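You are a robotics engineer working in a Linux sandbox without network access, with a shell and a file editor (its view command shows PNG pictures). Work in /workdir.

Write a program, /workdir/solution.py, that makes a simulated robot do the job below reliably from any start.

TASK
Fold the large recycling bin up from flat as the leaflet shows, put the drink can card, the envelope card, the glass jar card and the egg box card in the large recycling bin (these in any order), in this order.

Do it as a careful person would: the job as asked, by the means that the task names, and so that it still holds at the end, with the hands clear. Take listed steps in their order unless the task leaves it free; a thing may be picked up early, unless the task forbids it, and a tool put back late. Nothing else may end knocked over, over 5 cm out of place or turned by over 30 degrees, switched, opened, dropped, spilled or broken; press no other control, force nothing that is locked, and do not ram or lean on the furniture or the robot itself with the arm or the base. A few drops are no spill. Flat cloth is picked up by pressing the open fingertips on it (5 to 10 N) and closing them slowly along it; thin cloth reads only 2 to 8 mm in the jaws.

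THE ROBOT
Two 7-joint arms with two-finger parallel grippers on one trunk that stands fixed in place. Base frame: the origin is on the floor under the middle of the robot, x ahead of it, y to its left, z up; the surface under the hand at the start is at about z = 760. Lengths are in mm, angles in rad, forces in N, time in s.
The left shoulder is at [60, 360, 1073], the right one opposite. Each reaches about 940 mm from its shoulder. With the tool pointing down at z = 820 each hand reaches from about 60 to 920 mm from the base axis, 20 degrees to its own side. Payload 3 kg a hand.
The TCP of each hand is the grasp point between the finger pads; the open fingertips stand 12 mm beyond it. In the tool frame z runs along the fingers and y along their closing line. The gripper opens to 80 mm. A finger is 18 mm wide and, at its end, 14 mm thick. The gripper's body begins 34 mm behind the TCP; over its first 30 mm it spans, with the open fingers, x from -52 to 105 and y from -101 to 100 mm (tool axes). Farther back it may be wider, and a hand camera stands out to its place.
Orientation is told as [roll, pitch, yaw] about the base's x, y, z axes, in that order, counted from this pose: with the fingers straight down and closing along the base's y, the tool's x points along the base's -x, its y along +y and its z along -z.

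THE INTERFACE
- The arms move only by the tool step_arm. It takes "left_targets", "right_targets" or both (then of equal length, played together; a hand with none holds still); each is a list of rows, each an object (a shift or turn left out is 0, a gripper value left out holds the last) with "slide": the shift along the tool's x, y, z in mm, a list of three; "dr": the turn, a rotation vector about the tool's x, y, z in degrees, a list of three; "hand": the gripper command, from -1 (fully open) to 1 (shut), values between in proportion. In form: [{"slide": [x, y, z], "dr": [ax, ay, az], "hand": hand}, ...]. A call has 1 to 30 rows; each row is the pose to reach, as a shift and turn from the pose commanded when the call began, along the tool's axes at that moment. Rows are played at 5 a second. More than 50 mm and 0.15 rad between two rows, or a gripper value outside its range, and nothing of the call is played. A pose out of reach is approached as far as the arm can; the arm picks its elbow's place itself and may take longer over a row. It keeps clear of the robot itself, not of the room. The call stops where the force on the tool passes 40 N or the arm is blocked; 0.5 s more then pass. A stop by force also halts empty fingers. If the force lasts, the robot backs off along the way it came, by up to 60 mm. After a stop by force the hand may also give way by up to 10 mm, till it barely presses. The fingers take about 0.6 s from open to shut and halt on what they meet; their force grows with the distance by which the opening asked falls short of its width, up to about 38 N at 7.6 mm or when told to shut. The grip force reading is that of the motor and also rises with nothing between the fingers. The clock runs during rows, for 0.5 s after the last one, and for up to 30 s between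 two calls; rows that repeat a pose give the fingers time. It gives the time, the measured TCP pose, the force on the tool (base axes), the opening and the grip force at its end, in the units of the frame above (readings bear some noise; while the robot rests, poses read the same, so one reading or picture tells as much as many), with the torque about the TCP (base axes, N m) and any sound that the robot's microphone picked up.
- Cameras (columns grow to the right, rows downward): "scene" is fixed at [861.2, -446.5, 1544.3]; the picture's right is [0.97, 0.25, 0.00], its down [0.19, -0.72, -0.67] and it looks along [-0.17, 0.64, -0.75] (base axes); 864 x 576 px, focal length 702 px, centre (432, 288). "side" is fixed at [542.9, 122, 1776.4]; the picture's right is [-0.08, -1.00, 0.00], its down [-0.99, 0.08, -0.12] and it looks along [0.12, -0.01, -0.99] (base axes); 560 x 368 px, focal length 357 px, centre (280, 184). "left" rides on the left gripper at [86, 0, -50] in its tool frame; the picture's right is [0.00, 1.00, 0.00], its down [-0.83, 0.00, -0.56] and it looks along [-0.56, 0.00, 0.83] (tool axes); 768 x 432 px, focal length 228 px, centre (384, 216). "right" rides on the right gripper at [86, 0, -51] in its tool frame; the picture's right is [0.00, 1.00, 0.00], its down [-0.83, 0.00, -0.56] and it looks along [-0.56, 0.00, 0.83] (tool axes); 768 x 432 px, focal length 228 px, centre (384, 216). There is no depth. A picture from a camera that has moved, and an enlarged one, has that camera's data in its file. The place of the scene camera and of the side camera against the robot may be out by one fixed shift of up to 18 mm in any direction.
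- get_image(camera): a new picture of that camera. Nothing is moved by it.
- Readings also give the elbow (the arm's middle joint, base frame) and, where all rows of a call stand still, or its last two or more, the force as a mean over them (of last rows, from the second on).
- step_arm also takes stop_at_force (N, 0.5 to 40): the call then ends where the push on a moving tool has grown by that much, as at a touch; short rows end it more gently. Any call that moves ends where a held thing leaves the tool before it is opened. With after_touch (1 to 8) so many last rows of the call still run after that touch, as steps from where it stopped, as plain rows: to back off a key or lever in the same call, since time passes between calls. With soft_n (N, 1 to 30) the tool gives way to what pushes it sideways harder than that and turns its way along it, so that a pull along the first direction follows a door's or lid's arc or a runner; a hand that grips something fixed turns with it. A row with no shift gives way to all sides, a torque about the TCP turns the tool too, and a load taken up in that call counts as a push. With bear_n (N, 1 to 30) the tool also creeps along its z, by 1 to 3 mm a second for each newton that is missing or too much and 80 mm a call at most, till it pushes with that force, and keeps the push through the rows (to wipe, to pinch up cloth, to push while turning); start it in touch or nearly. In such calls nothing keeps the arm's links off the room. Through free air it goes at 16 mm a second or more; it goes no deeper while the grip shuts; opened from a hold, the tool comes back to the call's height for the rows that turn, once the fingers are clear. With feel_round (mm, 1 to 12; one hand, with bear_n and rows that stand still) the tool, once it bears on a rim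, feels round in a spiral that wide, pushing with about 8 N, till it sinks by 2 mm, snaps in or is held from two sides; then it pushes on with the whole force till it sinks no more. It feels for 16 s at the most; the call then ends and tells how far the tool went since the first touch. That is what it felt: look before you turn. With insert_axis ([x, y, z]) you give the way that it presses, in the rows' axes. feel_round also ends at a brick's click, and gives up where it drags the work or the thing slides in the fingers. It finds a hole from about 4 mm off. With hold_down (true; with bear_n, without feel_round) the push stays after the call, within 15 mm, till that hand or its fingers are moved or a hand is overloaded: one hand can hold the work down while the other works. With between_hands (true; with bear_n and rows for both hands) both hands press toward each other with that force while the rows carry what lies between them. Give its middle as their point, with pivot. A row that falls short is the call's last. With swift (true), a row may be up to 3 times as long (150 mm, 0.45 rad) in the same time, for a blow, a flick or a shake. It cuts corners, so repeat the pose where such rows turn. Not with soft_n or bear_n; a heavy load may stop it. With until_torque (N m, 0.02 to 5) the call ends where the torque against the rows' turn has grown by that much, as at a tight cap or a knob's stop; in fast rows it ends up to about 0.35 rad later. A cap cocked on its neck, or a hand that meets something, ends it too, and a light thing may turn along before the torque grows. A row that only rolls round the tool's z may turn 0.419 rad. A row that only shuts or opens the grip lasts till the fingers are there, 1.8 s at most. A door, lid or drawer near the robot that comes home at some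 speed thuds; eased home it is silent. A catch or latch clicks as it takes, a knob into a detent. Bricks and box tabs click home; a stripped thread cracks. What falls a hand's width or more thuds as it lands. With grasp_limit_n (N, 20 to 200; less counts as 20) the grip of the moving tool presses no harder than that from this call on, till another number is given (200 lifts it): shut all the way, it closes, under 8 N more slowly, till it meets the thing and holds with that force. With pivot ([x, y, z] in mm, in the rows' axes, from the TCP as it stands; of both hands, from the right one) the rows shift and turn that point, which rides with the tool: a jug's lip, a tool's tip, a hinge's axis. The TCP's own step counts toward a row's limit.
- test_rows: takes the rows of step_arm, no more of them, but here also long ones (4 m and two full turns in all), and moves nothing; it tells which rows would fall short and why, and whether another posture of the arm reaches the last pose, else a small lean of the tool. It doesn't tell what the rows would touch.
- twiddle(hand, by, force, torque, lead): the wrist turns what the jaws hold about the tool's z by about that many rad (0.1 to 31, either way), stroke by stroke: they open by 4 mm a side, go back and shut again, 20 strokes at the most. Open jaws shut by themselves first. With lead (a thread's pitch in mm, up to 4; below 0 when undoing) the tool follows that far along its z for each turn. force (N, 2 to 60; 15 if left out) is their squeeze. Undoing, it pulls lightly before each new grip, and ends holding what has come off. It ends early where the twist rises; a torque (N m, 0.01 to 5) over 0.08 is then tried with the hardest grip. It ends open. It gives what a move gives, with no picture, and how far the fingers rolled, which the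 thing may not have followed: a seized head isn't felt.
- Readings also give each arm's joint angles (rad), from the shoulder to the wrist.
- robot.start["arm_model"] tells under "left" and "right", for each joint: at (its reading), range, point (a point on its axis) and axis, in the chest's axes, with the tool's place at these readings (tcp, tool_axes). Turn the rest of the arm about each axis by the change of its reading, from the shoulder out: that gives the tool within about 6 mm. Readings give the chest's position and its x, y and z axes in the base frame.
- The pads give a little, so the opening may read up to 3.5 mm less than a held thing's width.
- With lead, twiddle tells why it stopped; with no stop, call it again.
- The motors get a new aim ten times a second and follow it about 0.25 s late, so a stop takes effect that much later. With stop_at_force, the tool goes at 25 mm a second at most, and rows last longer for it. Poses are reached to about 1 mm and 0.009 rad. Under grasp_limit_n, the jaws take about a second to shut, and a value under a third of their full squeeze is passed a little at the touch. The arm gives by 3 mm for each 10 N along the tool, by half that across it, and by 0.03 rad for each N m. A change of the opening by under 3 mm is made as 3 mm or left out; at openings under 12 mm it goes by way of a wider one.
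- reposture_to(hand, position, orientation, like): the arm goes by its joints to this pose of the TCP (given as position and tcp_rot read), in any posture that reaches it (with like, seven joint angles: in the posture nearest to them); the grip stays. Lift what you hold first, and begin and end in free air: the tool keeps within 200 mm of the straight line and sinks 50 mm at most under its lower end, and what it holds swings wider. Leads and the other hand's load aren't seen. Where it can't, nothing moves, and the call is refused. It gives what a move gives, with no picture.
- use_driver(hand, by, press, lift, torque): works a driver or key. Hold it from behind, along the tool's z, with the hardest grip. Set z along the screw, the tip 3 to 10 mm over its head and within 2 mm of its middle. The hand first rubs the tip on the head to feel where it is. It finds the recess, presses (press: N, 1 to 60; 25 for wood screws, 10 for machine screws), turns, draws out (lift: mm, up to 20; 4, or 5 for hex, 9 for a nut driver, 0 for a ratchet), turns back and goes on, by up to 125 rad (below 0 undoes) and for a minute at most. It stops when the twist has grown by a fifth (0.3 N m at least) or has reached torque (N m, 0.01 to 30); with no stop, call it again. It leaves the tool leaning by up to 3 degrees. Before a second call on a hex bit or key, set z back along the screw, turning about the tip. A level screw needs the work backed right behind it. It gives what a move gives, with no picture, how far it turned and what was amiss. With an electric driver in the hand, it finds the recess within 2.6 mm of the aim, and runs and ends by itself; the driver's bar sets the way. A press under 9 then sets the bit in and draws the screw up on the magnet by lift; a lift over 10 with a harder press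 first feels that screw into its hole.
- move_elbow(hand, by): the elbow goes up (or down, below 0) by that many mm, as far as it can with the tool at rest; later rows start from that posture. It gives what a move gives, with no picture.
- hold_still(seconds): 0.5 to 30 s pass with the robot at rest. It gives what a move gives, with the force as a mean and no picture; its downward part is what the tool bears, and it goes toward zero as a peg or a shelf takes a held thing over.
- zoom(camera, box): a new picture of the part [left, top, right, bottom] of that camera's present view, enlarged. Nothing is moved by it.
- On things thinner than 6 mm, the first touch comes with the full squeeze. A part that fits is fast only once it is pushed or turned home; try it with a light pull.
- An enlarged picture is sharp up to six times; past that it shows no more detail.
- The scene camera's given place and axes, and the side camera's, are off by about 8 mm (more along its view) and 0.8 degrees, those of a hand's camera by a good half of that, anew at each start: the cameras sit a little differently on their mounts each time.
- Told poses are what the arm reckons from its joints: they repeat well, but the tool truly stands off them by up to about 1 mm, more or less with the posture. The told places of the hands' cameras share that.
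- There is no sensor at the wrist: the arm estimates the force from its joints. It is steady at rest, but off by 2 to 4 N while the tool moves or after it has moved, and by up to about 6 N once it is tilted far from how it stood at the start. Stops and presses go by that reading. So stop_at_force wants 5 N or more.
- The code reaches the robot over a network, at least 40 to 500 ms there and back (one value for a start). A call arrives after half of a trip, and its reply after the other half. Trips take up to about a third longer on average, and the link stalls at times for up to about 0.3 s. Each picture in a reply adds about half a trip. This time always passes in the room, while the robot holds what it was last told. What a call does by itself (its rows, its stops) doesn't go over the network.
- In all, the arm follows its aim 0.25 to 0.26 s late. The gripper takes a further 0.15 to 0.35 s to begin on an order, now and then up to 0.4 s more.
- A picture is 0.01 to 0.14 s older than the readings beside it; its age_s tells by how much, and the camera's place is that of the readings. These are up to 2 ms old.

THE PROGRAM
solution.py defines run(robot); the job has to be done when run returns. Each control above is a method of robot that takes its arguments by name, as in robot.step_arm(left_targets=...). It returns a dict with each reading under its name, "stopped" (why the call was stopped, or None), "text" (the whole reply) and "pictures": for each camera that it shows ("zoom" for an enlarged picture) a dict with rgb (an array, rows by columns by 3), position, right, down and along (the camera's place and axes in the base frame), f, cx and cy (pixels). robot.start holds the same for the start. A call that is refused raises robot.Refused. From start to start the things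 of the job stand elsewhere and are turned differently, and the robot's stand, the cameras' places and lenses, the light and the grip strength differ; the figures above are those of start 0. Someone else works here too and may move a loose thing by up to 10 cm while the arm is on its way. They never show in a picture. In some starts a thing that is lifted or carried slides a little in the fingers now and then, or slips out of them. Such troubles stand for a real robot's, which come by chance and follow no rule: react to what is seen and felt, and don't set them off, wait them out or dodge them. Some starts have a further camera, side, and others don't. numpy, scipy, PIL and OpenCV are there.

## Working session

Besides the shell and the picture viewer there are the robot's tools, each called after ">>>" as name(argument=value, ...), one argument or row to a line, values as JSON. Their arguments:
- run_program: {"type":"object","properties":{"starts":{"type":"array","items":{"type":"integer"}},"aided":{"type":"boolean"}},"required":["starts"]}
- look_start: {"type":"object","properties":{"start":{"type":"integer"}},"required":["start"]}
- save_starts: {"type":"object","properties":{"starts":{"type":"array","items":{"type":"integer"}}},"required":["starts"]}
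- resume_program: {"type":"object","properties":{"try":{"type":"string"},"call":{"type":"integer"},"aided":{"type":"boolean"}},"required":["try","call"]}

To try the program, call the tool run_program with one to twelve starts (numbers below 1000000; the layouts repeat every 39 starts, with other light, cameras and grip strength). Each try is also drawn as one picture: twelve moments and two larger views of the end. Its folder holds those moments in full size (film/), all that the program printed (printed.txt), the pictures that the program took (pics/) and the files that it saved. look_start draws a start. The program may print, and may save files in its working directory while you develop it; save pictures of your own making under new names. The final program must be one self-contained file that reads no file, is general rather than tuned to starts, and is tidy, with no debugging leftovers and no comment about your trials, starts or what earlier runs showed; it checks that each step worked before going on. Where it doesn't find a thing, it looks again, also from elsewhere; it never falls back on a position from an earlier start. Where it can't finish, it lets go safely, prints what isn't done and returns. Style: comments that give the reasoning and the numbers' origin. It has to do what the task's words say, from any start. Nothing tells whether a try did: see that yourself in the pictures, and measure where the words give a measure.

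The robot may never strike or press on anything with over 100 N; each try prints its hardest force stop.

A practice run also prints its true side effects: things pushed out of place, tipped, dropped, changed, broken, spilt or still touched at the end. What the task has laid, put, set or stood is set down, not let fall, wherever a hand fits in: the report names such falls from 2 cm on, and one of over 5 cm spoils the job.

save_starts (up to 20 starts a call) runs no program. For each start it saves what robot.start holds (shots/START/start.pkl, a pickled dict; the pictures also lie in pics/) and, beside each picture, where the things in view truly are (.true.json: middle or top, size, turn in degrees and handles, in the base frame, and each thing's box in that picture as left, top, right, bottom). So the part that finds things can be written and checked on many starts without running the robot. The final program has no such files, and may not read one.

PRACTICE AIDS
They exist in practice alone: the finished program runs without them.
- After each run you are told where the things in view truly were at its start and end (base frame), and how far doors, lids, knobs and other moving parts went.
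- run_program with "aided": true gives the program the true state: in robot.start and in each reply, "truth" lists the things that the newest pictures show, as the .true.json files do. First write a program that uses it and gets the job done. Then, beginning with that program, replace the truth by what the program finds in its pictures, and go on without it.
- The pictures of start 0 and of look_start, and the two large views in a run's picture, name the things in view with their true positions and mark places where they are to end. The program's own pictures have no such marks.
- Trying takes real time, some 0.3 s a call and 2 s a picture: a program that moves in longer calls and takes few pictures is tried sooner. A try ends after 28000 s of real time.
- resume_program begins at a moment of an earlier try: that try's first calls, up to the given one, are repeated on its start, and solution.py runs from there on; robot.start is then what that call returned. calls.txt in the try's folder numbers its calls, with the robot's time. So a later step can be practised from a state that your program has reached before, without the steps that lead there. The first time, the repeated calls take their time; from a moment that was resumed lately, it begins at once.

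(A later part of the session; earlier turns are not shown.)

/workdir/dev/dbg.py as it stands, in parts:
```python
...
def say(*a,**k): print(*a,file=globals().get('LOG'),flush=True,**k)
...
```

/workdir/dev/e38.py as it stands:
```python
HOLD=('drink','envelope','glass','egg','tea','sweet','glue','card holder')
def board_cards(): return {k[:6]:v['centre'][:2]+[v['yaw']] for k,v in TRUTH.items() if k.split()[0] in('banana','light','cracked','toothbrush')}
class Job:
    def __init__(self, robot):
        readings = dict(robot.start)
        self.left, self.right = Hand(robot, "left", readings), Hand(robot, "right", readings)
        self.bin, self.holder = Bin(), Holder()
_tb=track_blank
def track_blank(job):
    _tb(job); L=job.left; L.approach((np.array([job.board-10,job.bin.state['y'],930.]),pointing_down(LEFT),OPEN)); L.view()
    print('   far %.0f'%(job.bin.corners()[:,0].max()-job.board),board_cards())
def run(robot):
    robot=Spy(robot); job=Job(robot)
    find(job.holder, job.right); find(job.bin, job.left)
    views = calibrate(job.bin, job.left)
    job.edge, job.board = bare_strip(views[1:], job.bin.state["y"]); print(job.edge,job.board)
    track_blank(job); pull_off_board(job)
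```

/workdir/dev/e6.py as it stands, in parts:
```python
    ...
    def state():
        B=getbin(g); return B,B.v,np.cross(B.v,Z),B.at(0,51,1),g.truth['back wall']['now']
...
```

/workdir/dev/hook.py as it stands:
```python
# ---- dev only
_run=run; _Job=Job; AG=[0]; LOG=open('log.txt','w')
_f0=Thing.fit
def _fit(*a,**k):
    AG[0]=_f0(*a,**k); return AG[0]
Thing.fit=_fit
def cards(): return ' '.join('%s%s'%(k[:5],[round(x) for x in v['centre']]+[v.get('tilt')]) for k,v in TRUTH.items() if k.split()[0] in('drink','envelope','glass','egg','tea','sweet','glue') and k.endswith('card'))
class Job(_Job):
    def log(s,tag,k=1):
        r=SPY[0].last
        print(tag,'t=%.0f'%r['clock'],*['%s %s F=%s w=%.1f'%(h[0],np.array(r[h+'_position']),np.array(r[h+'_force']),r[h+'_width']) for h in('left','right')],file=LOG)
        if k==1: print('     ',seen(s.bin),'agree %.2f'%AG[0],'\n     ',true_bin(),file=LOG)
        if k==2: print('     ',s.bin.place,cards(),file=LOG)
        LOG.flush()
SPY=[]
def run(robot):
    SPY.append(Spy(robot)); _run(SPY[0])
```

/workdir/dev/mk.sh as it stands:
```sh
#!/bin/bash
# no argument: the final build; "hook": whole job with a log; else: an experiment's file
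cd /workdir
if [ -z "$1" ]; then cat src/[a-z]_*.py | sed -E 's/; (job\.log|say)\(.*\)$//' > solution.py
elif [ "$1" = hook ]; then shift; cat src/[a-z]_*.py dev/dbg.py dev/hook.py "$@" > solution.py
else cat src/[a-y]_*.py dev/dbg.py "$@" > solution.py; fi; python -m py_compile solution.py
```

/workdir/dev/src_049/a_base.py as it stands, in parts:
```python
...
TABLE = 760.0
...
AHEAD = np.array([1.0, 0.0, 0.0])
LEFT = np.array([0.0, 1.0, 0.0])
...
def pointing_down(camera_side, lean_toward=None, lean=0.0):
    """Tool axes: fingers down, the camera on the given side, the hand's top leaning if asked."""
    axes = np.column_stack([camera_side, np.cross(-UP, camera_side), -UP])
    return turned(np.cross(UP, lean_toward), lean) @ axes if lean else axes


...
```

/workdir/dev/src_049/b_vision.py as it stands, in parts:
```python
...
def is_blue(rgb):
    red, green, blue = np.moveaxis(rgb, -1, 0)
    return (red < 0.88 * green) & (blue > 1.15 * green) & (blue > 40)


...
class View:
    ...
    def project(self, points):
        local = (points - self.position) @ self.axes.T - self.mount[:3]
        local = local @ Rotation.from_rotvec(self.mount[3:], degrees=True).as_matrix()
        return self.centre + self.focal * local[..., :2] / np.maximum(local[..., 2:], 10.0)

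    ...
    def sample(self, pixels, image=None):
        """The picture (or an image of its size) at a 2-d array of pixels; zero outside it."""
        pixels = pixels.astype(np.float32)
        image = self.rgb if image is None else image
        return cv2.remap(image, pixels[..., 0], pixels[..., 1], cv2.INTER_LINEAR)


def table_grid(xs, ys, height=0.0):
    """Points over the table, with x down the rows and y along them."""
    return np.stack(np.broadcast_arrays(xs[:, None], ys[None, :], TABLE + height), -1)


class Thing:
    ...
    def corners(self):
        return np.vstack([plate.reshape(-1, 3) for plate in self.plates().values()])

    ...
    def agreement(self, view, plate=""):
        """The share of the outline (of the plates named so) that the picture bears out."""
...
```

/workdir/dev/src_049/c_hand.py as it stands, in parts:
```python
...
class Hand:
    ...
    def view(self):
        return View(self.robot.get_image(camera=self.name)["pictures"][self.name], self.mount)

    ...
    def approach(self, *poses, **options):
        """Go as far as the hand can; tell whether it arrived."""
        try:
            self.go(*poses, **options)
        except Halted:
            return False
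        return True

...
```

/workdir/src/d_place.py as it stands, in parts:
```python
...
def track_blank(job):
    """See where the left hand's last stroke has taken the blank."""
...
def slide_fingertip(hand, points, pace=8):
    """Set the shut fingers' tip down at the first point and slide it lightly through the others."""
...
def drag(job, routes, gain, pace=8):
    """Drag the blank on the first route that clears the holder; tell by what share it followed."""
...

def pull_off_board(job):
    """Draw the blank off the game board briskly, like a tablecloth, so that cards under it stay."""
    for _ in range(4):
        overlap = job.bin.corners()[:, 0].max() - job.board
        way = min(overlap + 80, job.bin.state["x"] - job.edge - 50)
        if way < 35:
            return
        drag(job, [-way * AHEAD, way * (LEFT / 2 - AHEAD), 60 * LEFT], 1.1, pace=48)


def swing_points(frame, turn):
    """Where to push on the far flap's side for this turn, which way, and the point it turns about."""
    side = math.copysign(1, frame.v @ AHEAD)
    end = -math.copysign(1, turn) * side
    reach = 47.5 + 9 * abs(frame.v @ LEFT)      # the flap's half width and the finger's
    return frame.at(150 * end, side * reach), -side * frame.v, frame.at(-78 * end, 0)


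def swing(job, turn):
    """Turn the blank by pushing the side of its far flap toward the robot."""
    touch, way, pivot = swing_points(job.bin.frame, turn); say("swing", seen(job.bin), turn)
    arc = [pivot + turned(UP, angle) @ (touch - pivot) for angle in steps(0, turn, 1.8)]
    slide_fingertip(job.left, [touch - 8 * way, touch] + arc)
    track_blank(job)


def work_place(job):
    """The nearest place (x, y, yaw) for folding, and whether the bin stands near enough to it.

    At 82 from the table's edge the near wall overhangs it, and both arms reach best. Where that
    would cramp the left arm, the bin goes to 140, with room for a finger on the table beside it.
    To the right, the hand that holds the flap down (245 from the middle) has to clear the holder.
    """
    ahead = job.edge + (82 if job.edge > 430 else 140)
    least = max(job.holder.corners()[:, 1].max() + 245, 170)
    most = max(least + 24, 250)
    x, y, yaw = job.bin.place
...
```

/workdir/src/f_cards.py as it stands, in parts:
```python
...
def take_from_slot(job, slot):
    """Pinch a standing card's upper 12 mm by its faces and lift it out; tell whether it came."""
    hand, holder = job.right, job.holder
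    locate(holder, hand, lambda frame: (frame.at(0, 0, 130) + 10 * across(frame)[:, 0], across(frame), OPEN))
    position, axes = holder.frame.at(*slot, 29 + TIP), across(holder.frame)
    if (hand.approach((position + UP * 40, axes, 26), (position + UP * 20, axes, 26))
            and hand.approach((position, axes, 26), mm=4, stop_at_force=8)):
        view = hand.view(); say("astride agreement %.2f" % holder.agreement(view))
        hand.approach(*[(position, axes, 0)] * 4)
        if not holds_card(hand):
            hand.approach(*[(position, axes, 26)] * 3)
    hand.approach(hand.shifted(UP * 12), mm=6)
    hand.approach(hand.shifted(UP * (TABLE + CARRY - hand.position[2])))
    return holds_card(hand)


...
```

View /workdir/dev/t.png

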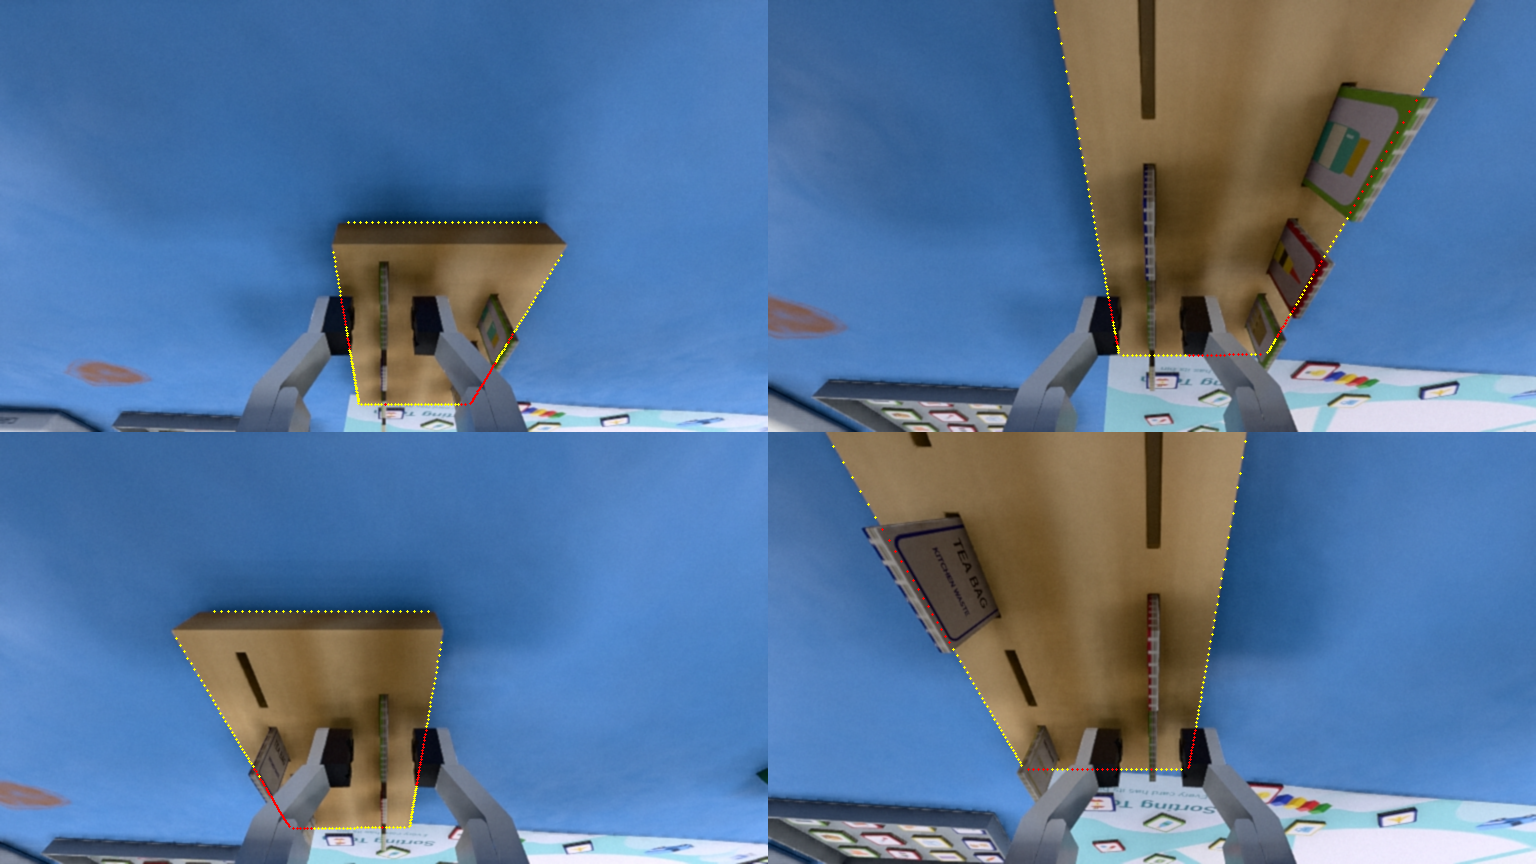

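```bash
cd /workdir; python - <<'E'
def sub(path,a,b,count=1):
    s=open(path).read(); assert a in s,(path,a[:60]); open(path,'w').write(s.replace(a,b,count))
def between(path,a,b,new):
    s=open(path).read(); i=s.index(a); j=s.index(b,i) if b else len(s); open(path,'w').write(s[:i]+new+s[j:])
sub('src/f_cards.py','''        view = hand.view(); say("astride agreement %.2f" % holder.agreement(view))
''','')
P='src/d_place.py'
between(P,'def pull_off_board','def swing_points','''def pull_off_board(job):
    """Draw the blank off the game board briskly, like a tablecloth, so that cards under it stay."""
    for _ in range(4):
        overlap = job.bin.corners()[:, 0].max() - job.board
        way = min(overlap + 80, job.bin.state["x"] - job.edge - 50)
        if way < 35:
            return
        drag(job, [-way * AHEAD, way * (LEFT / 2 - AHEAD), 60 * LEFT], 1.1, pace=38)


def white_patches(view, xs, ys):
    """The points of each patch of card that lies on the bare table within these bounds."""
    points = table_grid(xs, ys, 3)
    rgb = view.sample(view.project(points)) + 1
    # Against the table, white has 1.5 times its red and 0.7 of its blue; wood has 0.5 of its blue.
    red, green, blue = np.moveaxis(rgb / np.median(rgb[is_blue(rgb)], 0), -1, 0)
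    white = ((red > 1.3 * green) & (blue > 0.6 * green)).astype(np.uint8)
    white = cv2.morphologyEx(white, cv2.MORPH_OPEN, np.ones((2, 2), np.uint8))
    count, labels = cv2.connectedComponents(cv2.morphologyEx(white, cv2.MORPH_CLOSE, np.ones((9, 9), np.uint8)))
    return [points[labels == label] for label in range(1, count) if 50 < np.sum(labels == label) < 1100]


def put_strays_back(job):
    """Slide cards that have come along with the blank back toward the board."""
    hand, y = job.left, job.bin.state["y"]
    hand.approach((np.array([job.board - 40, y, TABLE + 150]), pointing_down(-AHEAD), 0))
    for patch in white_patches(hand.view(), job.board + np.arange(-90, -4), y + np.arange(-180, 180)):
        near = patch[:, 0].min()
        # A card that is wholly off the board would turn at its step, so that one stops short of it.
        way = job.board - near + (3 if near > job.board - 38 else -42); say("stray", near - job.board, patch.mean(0), len(patch), way)
        if way > 12:
            middle = np.array([near + 15, patch[:, 1].mean(), TABLE + 3])
            slide_fingertip(hand, [middle, middle + way * AHEAD], pace=5)


''')
sub(P,'''    pull_off_board(job)
    gain''','''    if blank.corners()[:, 0].max() > job.board - 30:
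        pull_off_board(job)
        put_strays_back(job)
    gain''')
E
cat >> dev/e38.py <<'E'
    put_strays_back(job); track_blank(job)
E
dev/mk.sh dev/e38.py
```

```text
(no output)
```

>>> run_program(
  starts=[25,29,31,37],
  aided=true,
)

```text
start 25: the program crashed; ended at 38 s after 24 calls; force stops 0; side effects: card light bulb was pushed out of place; picture: runs/063_start25/film.png
truly, at the start (base frame, mm): large recycling bin middle [599.0, 113.0, 763.0], turned -43.0 degrees; drink can card middle [507.0, -195.0, 786.0], turned 8.0 degrees; large recycling bin top [602.0, 116.0, 764.0], turned -43.0 degrees; envelope card middle [598.0, -181.0, 786.0], turned 8.0 degrees; glass jar card middle [521.0, -136.0, 786.0], turned 8.0 degrees; egg box card middle [612.0, -123.0, 786.0], turned 8.0 degrees; tea bag card middle [552.0, -188.0, 786.0], turned 8.0 degrees; card holder middle [571.0, -157.0, 769.0], turned 8.0 degrees; glue tube card middle [567.0, -129.0, 786.0], turned 8.0 degrees; sweet wrapper card middle [643.0, -175.0, 786.0], turned 8.0 degrees; large recycling bin back wall middle [653.0, 171.0, 763.0], turned to 0.0 degrees (shut 90.0, open 0.0); large recycling bin left back ear middle [582.0, 235.0, 762.0], turned to -0.0 degrees (shut 90.0, open 0.0); large recycling bin right back ear middle [722.0, 105.0, 764.0], turned to 0.0 degrees (shut 90.0, open 0.0); banana peel card middle [745.0, 125.0, 762.0], turned -59.0 degrees; large recycling bin left outer wall middle [522.0, 184.0, 762.0], turned to 0.2 degrees (shut 90.0, open 0.0); large recycling bin right outer wall middle [676.0, 42.0, 764.0], turned to 0.1 degrees (shut 90.0, open 0.0)
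truly, at the end (base frame, mm): large recycling bin middle [453.0, 110.0, 761.0], turned -43.0 degrees; drink can card middle [507.0, -195.0, 786.0], turned 8.0 degrees; large recycling bin top [455.0, 113.0, 762.0], turned -43.0 degrees; envelope card middle [598.0, -181.0, 786.0], turned 8.0 degrees; glass jar card middle [521.0, -136.0, 786.0], turned 8.0 degrees; egg box card middle [612.0, -123.0, 786.0], turned 8.0 degrees; banana peel card middle [742.0, 125.0, 762.0], turned -63.0 degrees; large recycling bin right back ear middle [576.0, 103.0, 761.0], turned to 0.6 degrees (shut 90.0, open 0.0); light bulb card middle [685.0, 8.0, 762.0], turned -43.0 degrees; cracked cup card middle [775.0, 55.0, 762.0], turned -89.0 degrees; large recycling bin right inner wall middle [574.0, -1.0, 761.0], turned to 0.3 degrees (shut 90.0, open 0.0); large recycling bin right wall top middle [552.0, 19.0, 761.0], turned to 0.2 degrees (shut 90.0, open 0.0); large recycling bin right outer wall middle [530.0, 40.0, 761.0], turned to 0.0 degrees (shut 90.0, open 0.0); large recycling bin back wall middle [506.0, 169.0, 761.0], turned to 0.3 degrees (shut 90.0, open 0.0); toothbrush card middle [835.0, -5.0, 762.0], turned -99.0 degrees; large recycling bin right front ear middle [470.0, -12.0, 761.0], turned to 0.3 degrees (shut 90.0, open 0.0)
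truly, parts that move: large recycling bin back wall turns from 90 (shut) to 0 (open) degrees: 0 at the start, 0 to 2.9 on the way, 0.3 at the end; large recycling bin left back ear turns from 90 (shut) to 0 (open) degrees: -0 at the start, -0 to 0.3 on the way, 0.3 at the end; large recycling bin right back ear turns from 90 (shut) to 0 (open) degrees: 0 at the start, 0 to 2 on the way, 0.6 at the end; large recycling bin left outer wall turns from 90 (shut) to 0 (open) degrees: 0.2 at the start, 0 to 0.5 on the way, 0 at the end; large recycling bin right outer wall turns from 90 (shut) to 0 (open) degrees: 0.1 at the start, 0 to 1.8 on the way, 0 at the end; large recycling bin left inner wall turns from 90 (shut) to 0 (open) degrees: 0 at the start, 0 to 0 on the way, 0 at the end; large recycling bin left wall top turns from 90 (shut) to 0 (open) degrees: 0.1 at the start, -0 to 0.1 on the way, -0 at the end; large recycling bin left front ear turns from 90 (shut) to 0 (open) degrees: 0.3 at the start, 0.3 to 0.5 on the way, 0.4 at the end
382.0 700.0
   far 72 {'banana': [745.0, 125.0, -59.0], 'cracke': [775.0, 55.0, -89.0], 'light ': [740.0, -15.0, -57.0]}
drag x=599.5 y=111.7 yaw=137.2 [-150.   -0.   -0.] 38
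   far -75 {'banana': [742.0, 125.0, -63.0], 'cracke': [775.0, 55.0, -89.0], 'light ': [685.0, 8.0, -43.0], 'toothb': [835.0, -5.0, -99.0]}
stray -35.0 [682.7  10.3 763. ] 784 38.0
Traceback (most recent call last):
  File "solution.py", line 1255, in run
    put_strays_back(job); track_blank(job)
    ~~~~~~~~~~~~~~~^^^^^
  File "solution.py", line 687, in put_strays_back
    slide_fingertip(hand, [middle, middle + way * AHEAD], pace=5)
    ~~~~~~~~~~~~~~~^^^^^^^^^^^^^^^^^^^^^^^^^^^^^^^^^^^^^^^^^^^^^^
TypeError: slide_fingertip() got an unexpected keyword argument 'pace'

start 29: the program crashed; ended at 59 s after 32 calls; force stops 0; side effects: none; picture: runs/063_start29/film.png
truly, at the start (base frame, mm): large recycling bin middle [659.0, 117.0, 762.0], turned -175.0 degrees; drink can card middle [575.0, -252.0, 786.0], turned -95.0 degrees; large recycling bin top [659.0, 113.0, 763.0], turned -175.0 degrees; envelope card middle [568.0, -344.0, 786.0], turned -95.0 degrees; glass jar card middle [629.0, -280.0, 786.0], turned -95.0 degrees; egg box card middle [622.0, -371.0, 786.0], turned -95.0 degrees; tea bag card middle [571.0, -298.0, 786.0], turned -95.0 degrees; sweet wrapper card middle [564.0, -390.0, 786.0], turned -95.0 degrees; glue tube card middle [625.0, -325.0, 786.0], turned -95.0 degrees; card holder middle [598.0, -323.0, 769.0], turned -95.0 degrees; large recycling bin right inner wall middle [494.0, 102.0, 761.0], turned to 0.1 degrees (shut 90.0, open 0.0); large recycling bin right wall top middle [524.0, 105.0, 761.0], turned to 0.2 degrees (shut 90.0, open 0.0); large recycling bin right outer wall middle [555.0, 108.0, 761.0], turned to 0.6 degrees (shut 90.0, open 0.0); large recycling bin right back ear middle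 [570.0, 31.0, 761.0], turned to 0.2 degrees (shut 90.0, open 0.0); large recycling bin right front ear middle [557.0, 186.0, 761.0], turned to 0.2 degrees (shut 90.0, open 0.0); large recycling bin back wall middle [666.0, 37.0, 762.0], turned to -0.0 degrees (shut 90.0, open 0.0)
truly, at the end (base frame, mm): large recycling bin middle [495.0, 114.0, 761.0], turned -175.0 degrees; drink can card middle [575.0, -252.0, 786.0], turned -95.0 degrees; large recycling bin top [495.0, 110.0, 762.0], turned -175.0 degrees; envelope card middle [568.0, -344.0, 786.0], turned -95.0 degrees; glass jar card middle [629.0, -280.0, 786.0], turned -95.0 degrees; egg box card middle [622.0, -371.0, 786.0], turned -95.0 degrees; banana peel card middle [745.0, 121.0, 762.0], turned -73.0 degrees; large recycling bin left inner wall middle [660.0, 128.0, 761.0], turned to 0.4 degrees (shut 90.0, open 0.0); large recycling bin left wall top middle [630.0, 126.0, 761.0], turned to 0.5 degrees (shut 90.0, open 0.0); large recycling bin left outer wall middle [599.0, 123.0, 761.0], turned to -0.0 degrees (shut 90.0, open 0.0); cracked cup card middle [825.0, 55.0, 762.0], turned -89.0 degrees; large recycling bin left back ear middle [597.0, 45.0, 761.0], turned to 0.7 degrees (shut 90.0, open 0.0); light bulb card middle [790.0, -15.0, 762.0], turned -57.0 degrees; large recycling bin left front ear middle [584.0, 200.0, 761.0], turned to 0.6 degrees (shut 90.0, open 0.0); toothbrush card middle [885.0, -5.0, 762.0], turned -99.0 degrees; large recycling bin back wall middle [502.0, 35.0, 761.0], turned to 0.3 degrees (shut 90.0, open 0.0)
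truly, parts that move: large recycling bin right inner wall turns from 90 (shut) to 0 (open) degrees: 0.1 at the start, -0 to 0.1 on the way, -0 at the end; large recycling bin right wall top turns from 90 (shut) to 0 (open) degrees: 0.2 at the start, -0.1 to 0.2 on the way, -0.1 at the end; large recycling bin right outer wall turns from 90 (shut) to 0 (open) degrees: 0.6 at the start, -0.5 to 0.6 on the way, -0.5 at the end; large recycling bin right back ear turns from 90 (shut) to 0 (open) degrees: 0.2 at the start, 0.2 to 0.6 on the way, 0.4 at the end; large recycling bin right front ear turns from 90 (shut) to 0 (open) degrees: 0.2 at the start, 0.2 to 0.6 on the way, 0.4 at the end; large recycling bin back wall turns from 90 (shut) to 0 (open) degrees: -0 at the start, -0 to 0.3 on the way, 0.3 at the end; large recycling bin front wall turns from 90 (shut) to 0 (open) degrees: -0 at the start, -0 to 0.3 on the way, 0.3 at the end; large recycling bin left front ear turns from 90 (shut) to 0 (open) degrees: -0 at the start, -0 to 0.6 on the way, 0.6 at the end
431.0 751.0
   far 106 {'cracke': [825.0, 55.0, -89.0], 'light ': [790.0, -15.0, -57.0]}
drag x=660.5 y=116.4 yaw=5.1 [-150.   -0.   -0.] 38
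   far -30 {'banana': [745.0, 121.0, -73.0], 'cracke': [825.0, 55.0, -89.0], 'light ': [790.0, -15.0, -57.0], 'toothb': [885.0, -5.0, -99.0]}
drag x=525.4 y=114.1 yaw=5.1 [-44.4  -0.   -0. ] 38
   far -59 {'banana': [745.0, 121.0, -73.0], 'cracke': [825.0, 55.0, -89.0], 'light ': [790.0, -15.0, -57.0], 'toothb': [885.0, -5.0, -99.0]}
stray -21.0 [739.7 122.2 763. ] 385 24.0
Traceback (most recent call last):
  File "solution.py", line 1255, in run
    put_strays_back(job); track_blank(job)
    ~~~~~~~~~~~~~~~^^^^^
  File "solution.py", line 687, in put_strays_back
    slide_fingertip(hand, [middle, middle + way * AHEAD], pace=5)
    ~~~~~~~~~~~~~~~^^^^^^^^^^^^^^^^^^^^^^^^^^^^^^^^^^^^^^^^^^^^^^
TypeError: slide_fingertip() got an unexpected keyword argument 'pace'

start 31: the program ran to its end; ended at 47 s after 36 calls; force stops 0; side effects: none; picture: runs/063_start31/film.png
truly, at the start (base frame, mm): large recycling bin middle [702.0, 229.0, 762.0], turned -180.0 degrees; drink can card middle [623.0, -121.0, 786.0], turned 19.0 degrees; large recycling bin top [702.0, 225.0, 763.0], turned -180.0 degrees; envelope card middle [710.0, -91.0, 786.0], turned 19.0 degrees; glass jar card middle [627.0, -61.0, 786.0], turned 19.0 degrees; egg box card middle [714.0, -31.0, 786.0], turned 19.0 degrees; tea bag card middle [667.0, -106.0, 786.0], turned 19.0 degrees; large recycling bin right front ear middle [606.0, 306.0, 761.0], turned to 0.1 degrees (shut 90.0, open 0.0); glue tube card middle [671.0, -46.0, 786.0], turned 19.0 degrees; card holder middle [680.0, -72.0, 769.0], turned 19.0 degrees; large recycling bin front wall middle [701.0, 309.0, 762.0], turned to -0.0 degrees (shut 90.0, open 0.0); large recycling bin right outer wall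 middle [597.0, 228.0, 761.0], turned to 0.4 degrees (shut 90.0, open 0.0); large recycling bin right wall top middle [566.0, 228.0, 761.0], turned to 0.1 degrees (shut 90.0, open 0.0); large recycling bin right inner wall middle [536.0, 228.0, 761.0], turned to 0.1 degrees (shut 90.0, open 0.0); sweet wrapper card middle [754.0, -77.0, 786.0], turned 19.0 degrees; large recycling bin right back ear middle [606.0, 151.0, 761.0], turned to 0.4 degrees (shut 90.0, open 0.0)
truly, at the end (base frame, mm): large recycling bin middle [556.0, 226.0, 761.0], turned -179.0 degrees; drink can card middle [623.0, -121.0, 786.0], turned 19.0 degrees; large recycling bin top [556.0, 222.0, 762.0], turned -179.0 degrees; envelope card middle [710.0, -91.0, 786.0], turned 19.0 degrees; glass jar card middle [627.0, -61.0, 786.0], turned 19.0 degrees; egg box card middle [714.0, -31.0, 786.0], turned 19.0 degrees; banana peel card middle [812.0, 269.0, 763.0], turned -80.0 degrees; large recycling bin left inner wall middle [721.0, 229.0, 761.0], turned to 0.2 degrees (shut 90.0, open 0.0); cracked cup card middle [875.0, 205.0, 762.0], turned -89.0 degrees; large recycling bin left wall top middle [691.0, 229.0, 761.0], turned to 0.3 degrees (shut 90.0, open 0.0); light bulb card middle [841.0, 134.0, 762.0], turned -53.0 degrees; large recycling bin left outer wall middle [661.0, 228.0, 761.0], turned to 0.0 degrees (shut 90.0, open 0.0); large recycling bin left back ear middle [653.0, 150.0, 761.0], turned to 0.7 degrees (shut 90.0, open 0.0); large recycling bin left front ear middle [650.0, 306.0, 762.0], turned to 0.8 degrees (shut 90.0, open 0.0); toothbrush card middle [935.0, 145.0, 762.0], turned -99.0 degrees; bottle card middle [885.0, 65.0, 762.0], turned -119.0 degrees
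truly, parts that move: large recycling bin right front ear turns from 90 (shut) to 0 (open) degrees: 0.1 at the start, 0.1 to 0.4 on the way, 0.3 at the end; large recycling bin front wall turns from 90 (shut) to 0 (open) degrees: -0 at the start, -0 to 0.5 on the way, 0.5 at the end; large recycling bin right outer wall turns from 90 (shut) to 0 (open) degrees: 0.4 at the start, -0.2 to 0.4 on the way, -0.2 at the end; large recycling bin right wall top turns from 90 (shut) to 0 (open) degrees: 0.1 at the start, -0.1 to 0.1 on the way, -0.1 at the end; large recycling bin right inner wall turns from 90 (shut) to 0 (open) degrees: 0.1 at the start, -0 to 0.1 on the way, -0 at the end; large recycling bin right back ear turns from 90 (shut) to 0 (open) degrees: 0.4 at the start, 0.4 to 0.5 on the way, 0.4 at the end; large recycling bin left front ear turns from 90 (shut) to 0 (open) degrees: -0 at the start, -0 to 0.9 on the way, 0.8 at the end; large recycling bin back wall turns from 90 (shut) to 0 (open) degrees: -0 at the start, -0 to 0.1 on the way, 0.1 at the end
482.0 800.0
   far 96 {'banana': [847.0, 274.0, -59.0], 'light ': [841.0, 134.0, -54.0], 'toothb': [935.0, 145.0, -99.0]}
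drag x=702.9 y=228.4 yaw=0.3 [-150.   -0.   -0.] 38
   far -13 {'banana': [812.0, 269.0, -80.0], 'cracke': [875.0, 205.0, -89.0], 'light ': [841.0, 134.0, -53.0], 'toothb': [935.0, 145.0, -99.0]}
drag x=593.8 y=226.9 yaw=0.9 [-61.8  -0.   -0. ] 38
   far -50 {'banana': [812.0, 269.0, -80.0], 'cracke': [875.0, 205.0, -89.0], 'light ': [841.0, 134.0, -53.0], 'toothb': [935.0, 145.0, -99.0]}
   far -50 {'banana': [812.0, 269.0, -80.0], 'cracke': [875.0, 205.0, -89.0], 'light ': [841.0, 134.0, -53.0], 'toothb': [935.0, 145.0, -99.0]}

start 37: the program crashed; ended at 32 s after 24 calls; force stops 0; side effects: none; picture: runs/063_start37/film.png
truly, at the start (base frame, mm): large recycling bin middle [573.0, 141.0, 763.0], turned 163.0 degrees; drink can card middle [434.0, -154.0, 786.0], turned -5.0 degrees; large recycling bin top [572.0, 137.0, 764.0], turned 163.0 degrees; envelope card middle [525.0, -162.0, 786.0], turned -5.0 degrees; glass jar card middle [461.0, -101.0, 786.0], turned -5.0 degrees; egg box card middle [553.0, -108.0, 786.0], turned -5.0 degrees; large recycling bin right front ear middle [505.0, 244.0, 761.0], turned to 0.2 degrees (shut 90.0, open 0.0); large recycling bin front wall middle [597.0, 217.0, 762.0], turned to 0.0 degrees (shut 90.0, open 0.0); large recycling bin right outer wall middle [473.0, 172.0, 762.0], turned to 0.2 degrees (shut 90.0, open 0.0); sweet wrapper card middle [571.0, -166.0, 786.0], turned -5.0 degrees; large recycling bin right wall top middle [444.0, 182.0, 761.0], turned to 0.1 degrees (shut 90.0, open 0.0); large recycling bin right inner wall middle [415.0, 191.0, 761.0], turned to 0.1 degrees (shut 90.0, open 0.0); tea bag card middle [480.0, -158.0, 786.0], turned -5.0 degrees; glue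 tube card middle [507.0, -104.0, 786.0], turned -5.0 degrees; large recycling bin right back ear middle [458.0, 95.0, 762.0], turned to -0.0 degrees (shut 90.0, open 0.0); large recycling bin left front ear middle [687.0, 187.0, 763.0], turned to -0.0 degrees (shut 90.0, open 0.0)
truly, at the end (base frame, mm): large recycling bin middle [458.0, 141.0, 761.0], turned 157.0 degrees; drink can card middle [434.0, -154.0, 786.0], turned -5.0 degrees; large recycling bin top [456.0, 138.0, 762.0], turned 157.0 degrees; envelope card middle [525.0, -162.0, 786.0], turned -5.0 degrees; glass jar card middle [461.0, -101.0, 786.0], turned -5.0 degrees; egg box card middle [553.0, -108.0, 786.0], turned -5.0 degrees; large recycling bin left inner wall middle [609.0, 76.0, 762.0], turned to 0.5 degrees (shut 90.0, open 0.0); banana peel card middle [657.0, 50.0, 761.0], turned -69.0 degrees; large recycling bin left front ear middle [576.0, 175.0, 761.0], turned to 0.4 degrees (shut 90.0, open 0.0); large recycling bin left wall top middle [582.0, 88.0, 761.0], turned to 0.6 degrees (shut 90.0, open 0.0); large recycling bin left outer wall middle [553.0, 100.0, 761.0], turned to 0.4 degrees (shut 90.0, open 0.0); cracked cup card middle [775.0, 55.0, 762.0], turned -89.0 degrees; light bulb card middle [740.0, -15.0, 762.0], turned -57.0 degrees; large recycling bin left back ear middle [514.0, 32.0, 761.0], turned to 0.7 degrees (shut 90.0, open 0.0); large recycling bin front wall middle [489.0, 215.0, 761.0], turned to 0.2 degrees (shut 90.0, open 0.0); toothbrush card middle [835.0, -5.0, 762.0], turned -99.0 degrees
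truly, parts that move: large recycling bin right front ear turns from 90 (shut) to 0 (open) degrees: 0.2 at the start, 0.2 to 0.6 on the way, 0.5 at the end; large recycling bin front wall turns from 90 (shut) to 0 (open) degrees: 0 at the start, 0 to 0.2 on the way, 0.2 at the end; large recycling bin right outer wall turns from 90 (shut) to 0 (open) degrees: 0.2 at the start, 0 to 0.4 on the way, 0 at the end; large recycling bin right wall top turns from 90 (shut) to 0 (open) degrees: 0.1 at the start, -0.1 to 0.1 on the way, -0.1 at the end; large recycling bin right inner wall turns from 90 (shut) to 0 (open) degrees: 0.1 at the start, 0.1 to 0.1 on the way, 0.1 at the end; large recycling bin right back ear turns from 90 (shut) to 0 (open) degrees: -0 at the start, -0 to 0.1 on the way, 0.1 at the end; large recycling bin left front ear turns from 90 (shut) to 0 (open) degrees: -0 at the start, -0 to 0.5 on the way, 0.4 at the end; large recycling bin back wall turns from 90 (shut) to 0 (open) degrees: -0 at the start, -0 to -0 on the way, 0 at the end
380.0 700.0
   far 70 {'banana': [677.0, 49.0, -80.0], 'cracke': [775.0, 55.0, -89.0], 'light ': [740.0, -15.0, -57.0]}
drag x=572.6 y=141.0 yaw=163.0 [-142.6   -0.    -0. ] 38
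   far -48 {'banana': [657.0, 50.0, -69.0], 'cracke': [775.0, 55.0, -89.0], 'light ': [740.0, -15.0, -57.0], 'toothb': [835.0, -5.0, -99.0]}
stray -64.0 [657.5  54.4 763. ] 878 22.0
Traceback (most recent call last):
  File "solution.py", line 1255, in run
    put_strays_back(job); track_blank(job)
    ~~~~~~~~~~~~~~~^^^^^
  File "solution.py", line 687, in put_strays_back
    slide_fingertip(hand, [middle, middle + way * AHEAD], pace=5)
    ~~~~~~~~~~~~~~~^^^^^^^^^^^^^^^^^^^^^^^^^^^^^^^^^^^^^^^^^^^^^^
TypeError: slide_fingertip() got an unexpected keyword argument 'pace'
```

```bash
cd /workdir; ls; ls runs | tail -20; wc -l src/*.py; cat dev/mk.sh
```

```text
__pycache__
dev
pics
runs
shots
solution.py
src
start0
053_start18
053_start36
054_start11
055_start11
056_start11
057_start11
058_start16
059_start25
059_start29
059_start37
060_start29
061_start29
062_start20
062_start25
062_start29
062_start7
063_start25
063_start29
063_start31
063_start37
   99 src/a_base.py
  278 src/b_vision.py
  147 src/c_hand.py
  224 src/d_place.py
  323 src/e_fold.py
  139 src/f_cards.py
   39 src/z_main.py
 1249 total
#!/bin/bash
# no argument: the final build; "hook": whole job with a log; else: an experiment's file
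cd /workdir
if [ -z "$1" ]; then cat src/[a-z]_*.py | sed -E 's/; (job\.log|say)\(.*\)$//' > solution.py
elif [ "$1" = hook ]; then shift; cat src/[a-z]_*.py dev/dbg.py dev/hook.py "$@" > solution.py
else cat src/[a-y]_*.py dev/dbg.py "$@" > solution.py; fi; python -m py_compile solution.py
```

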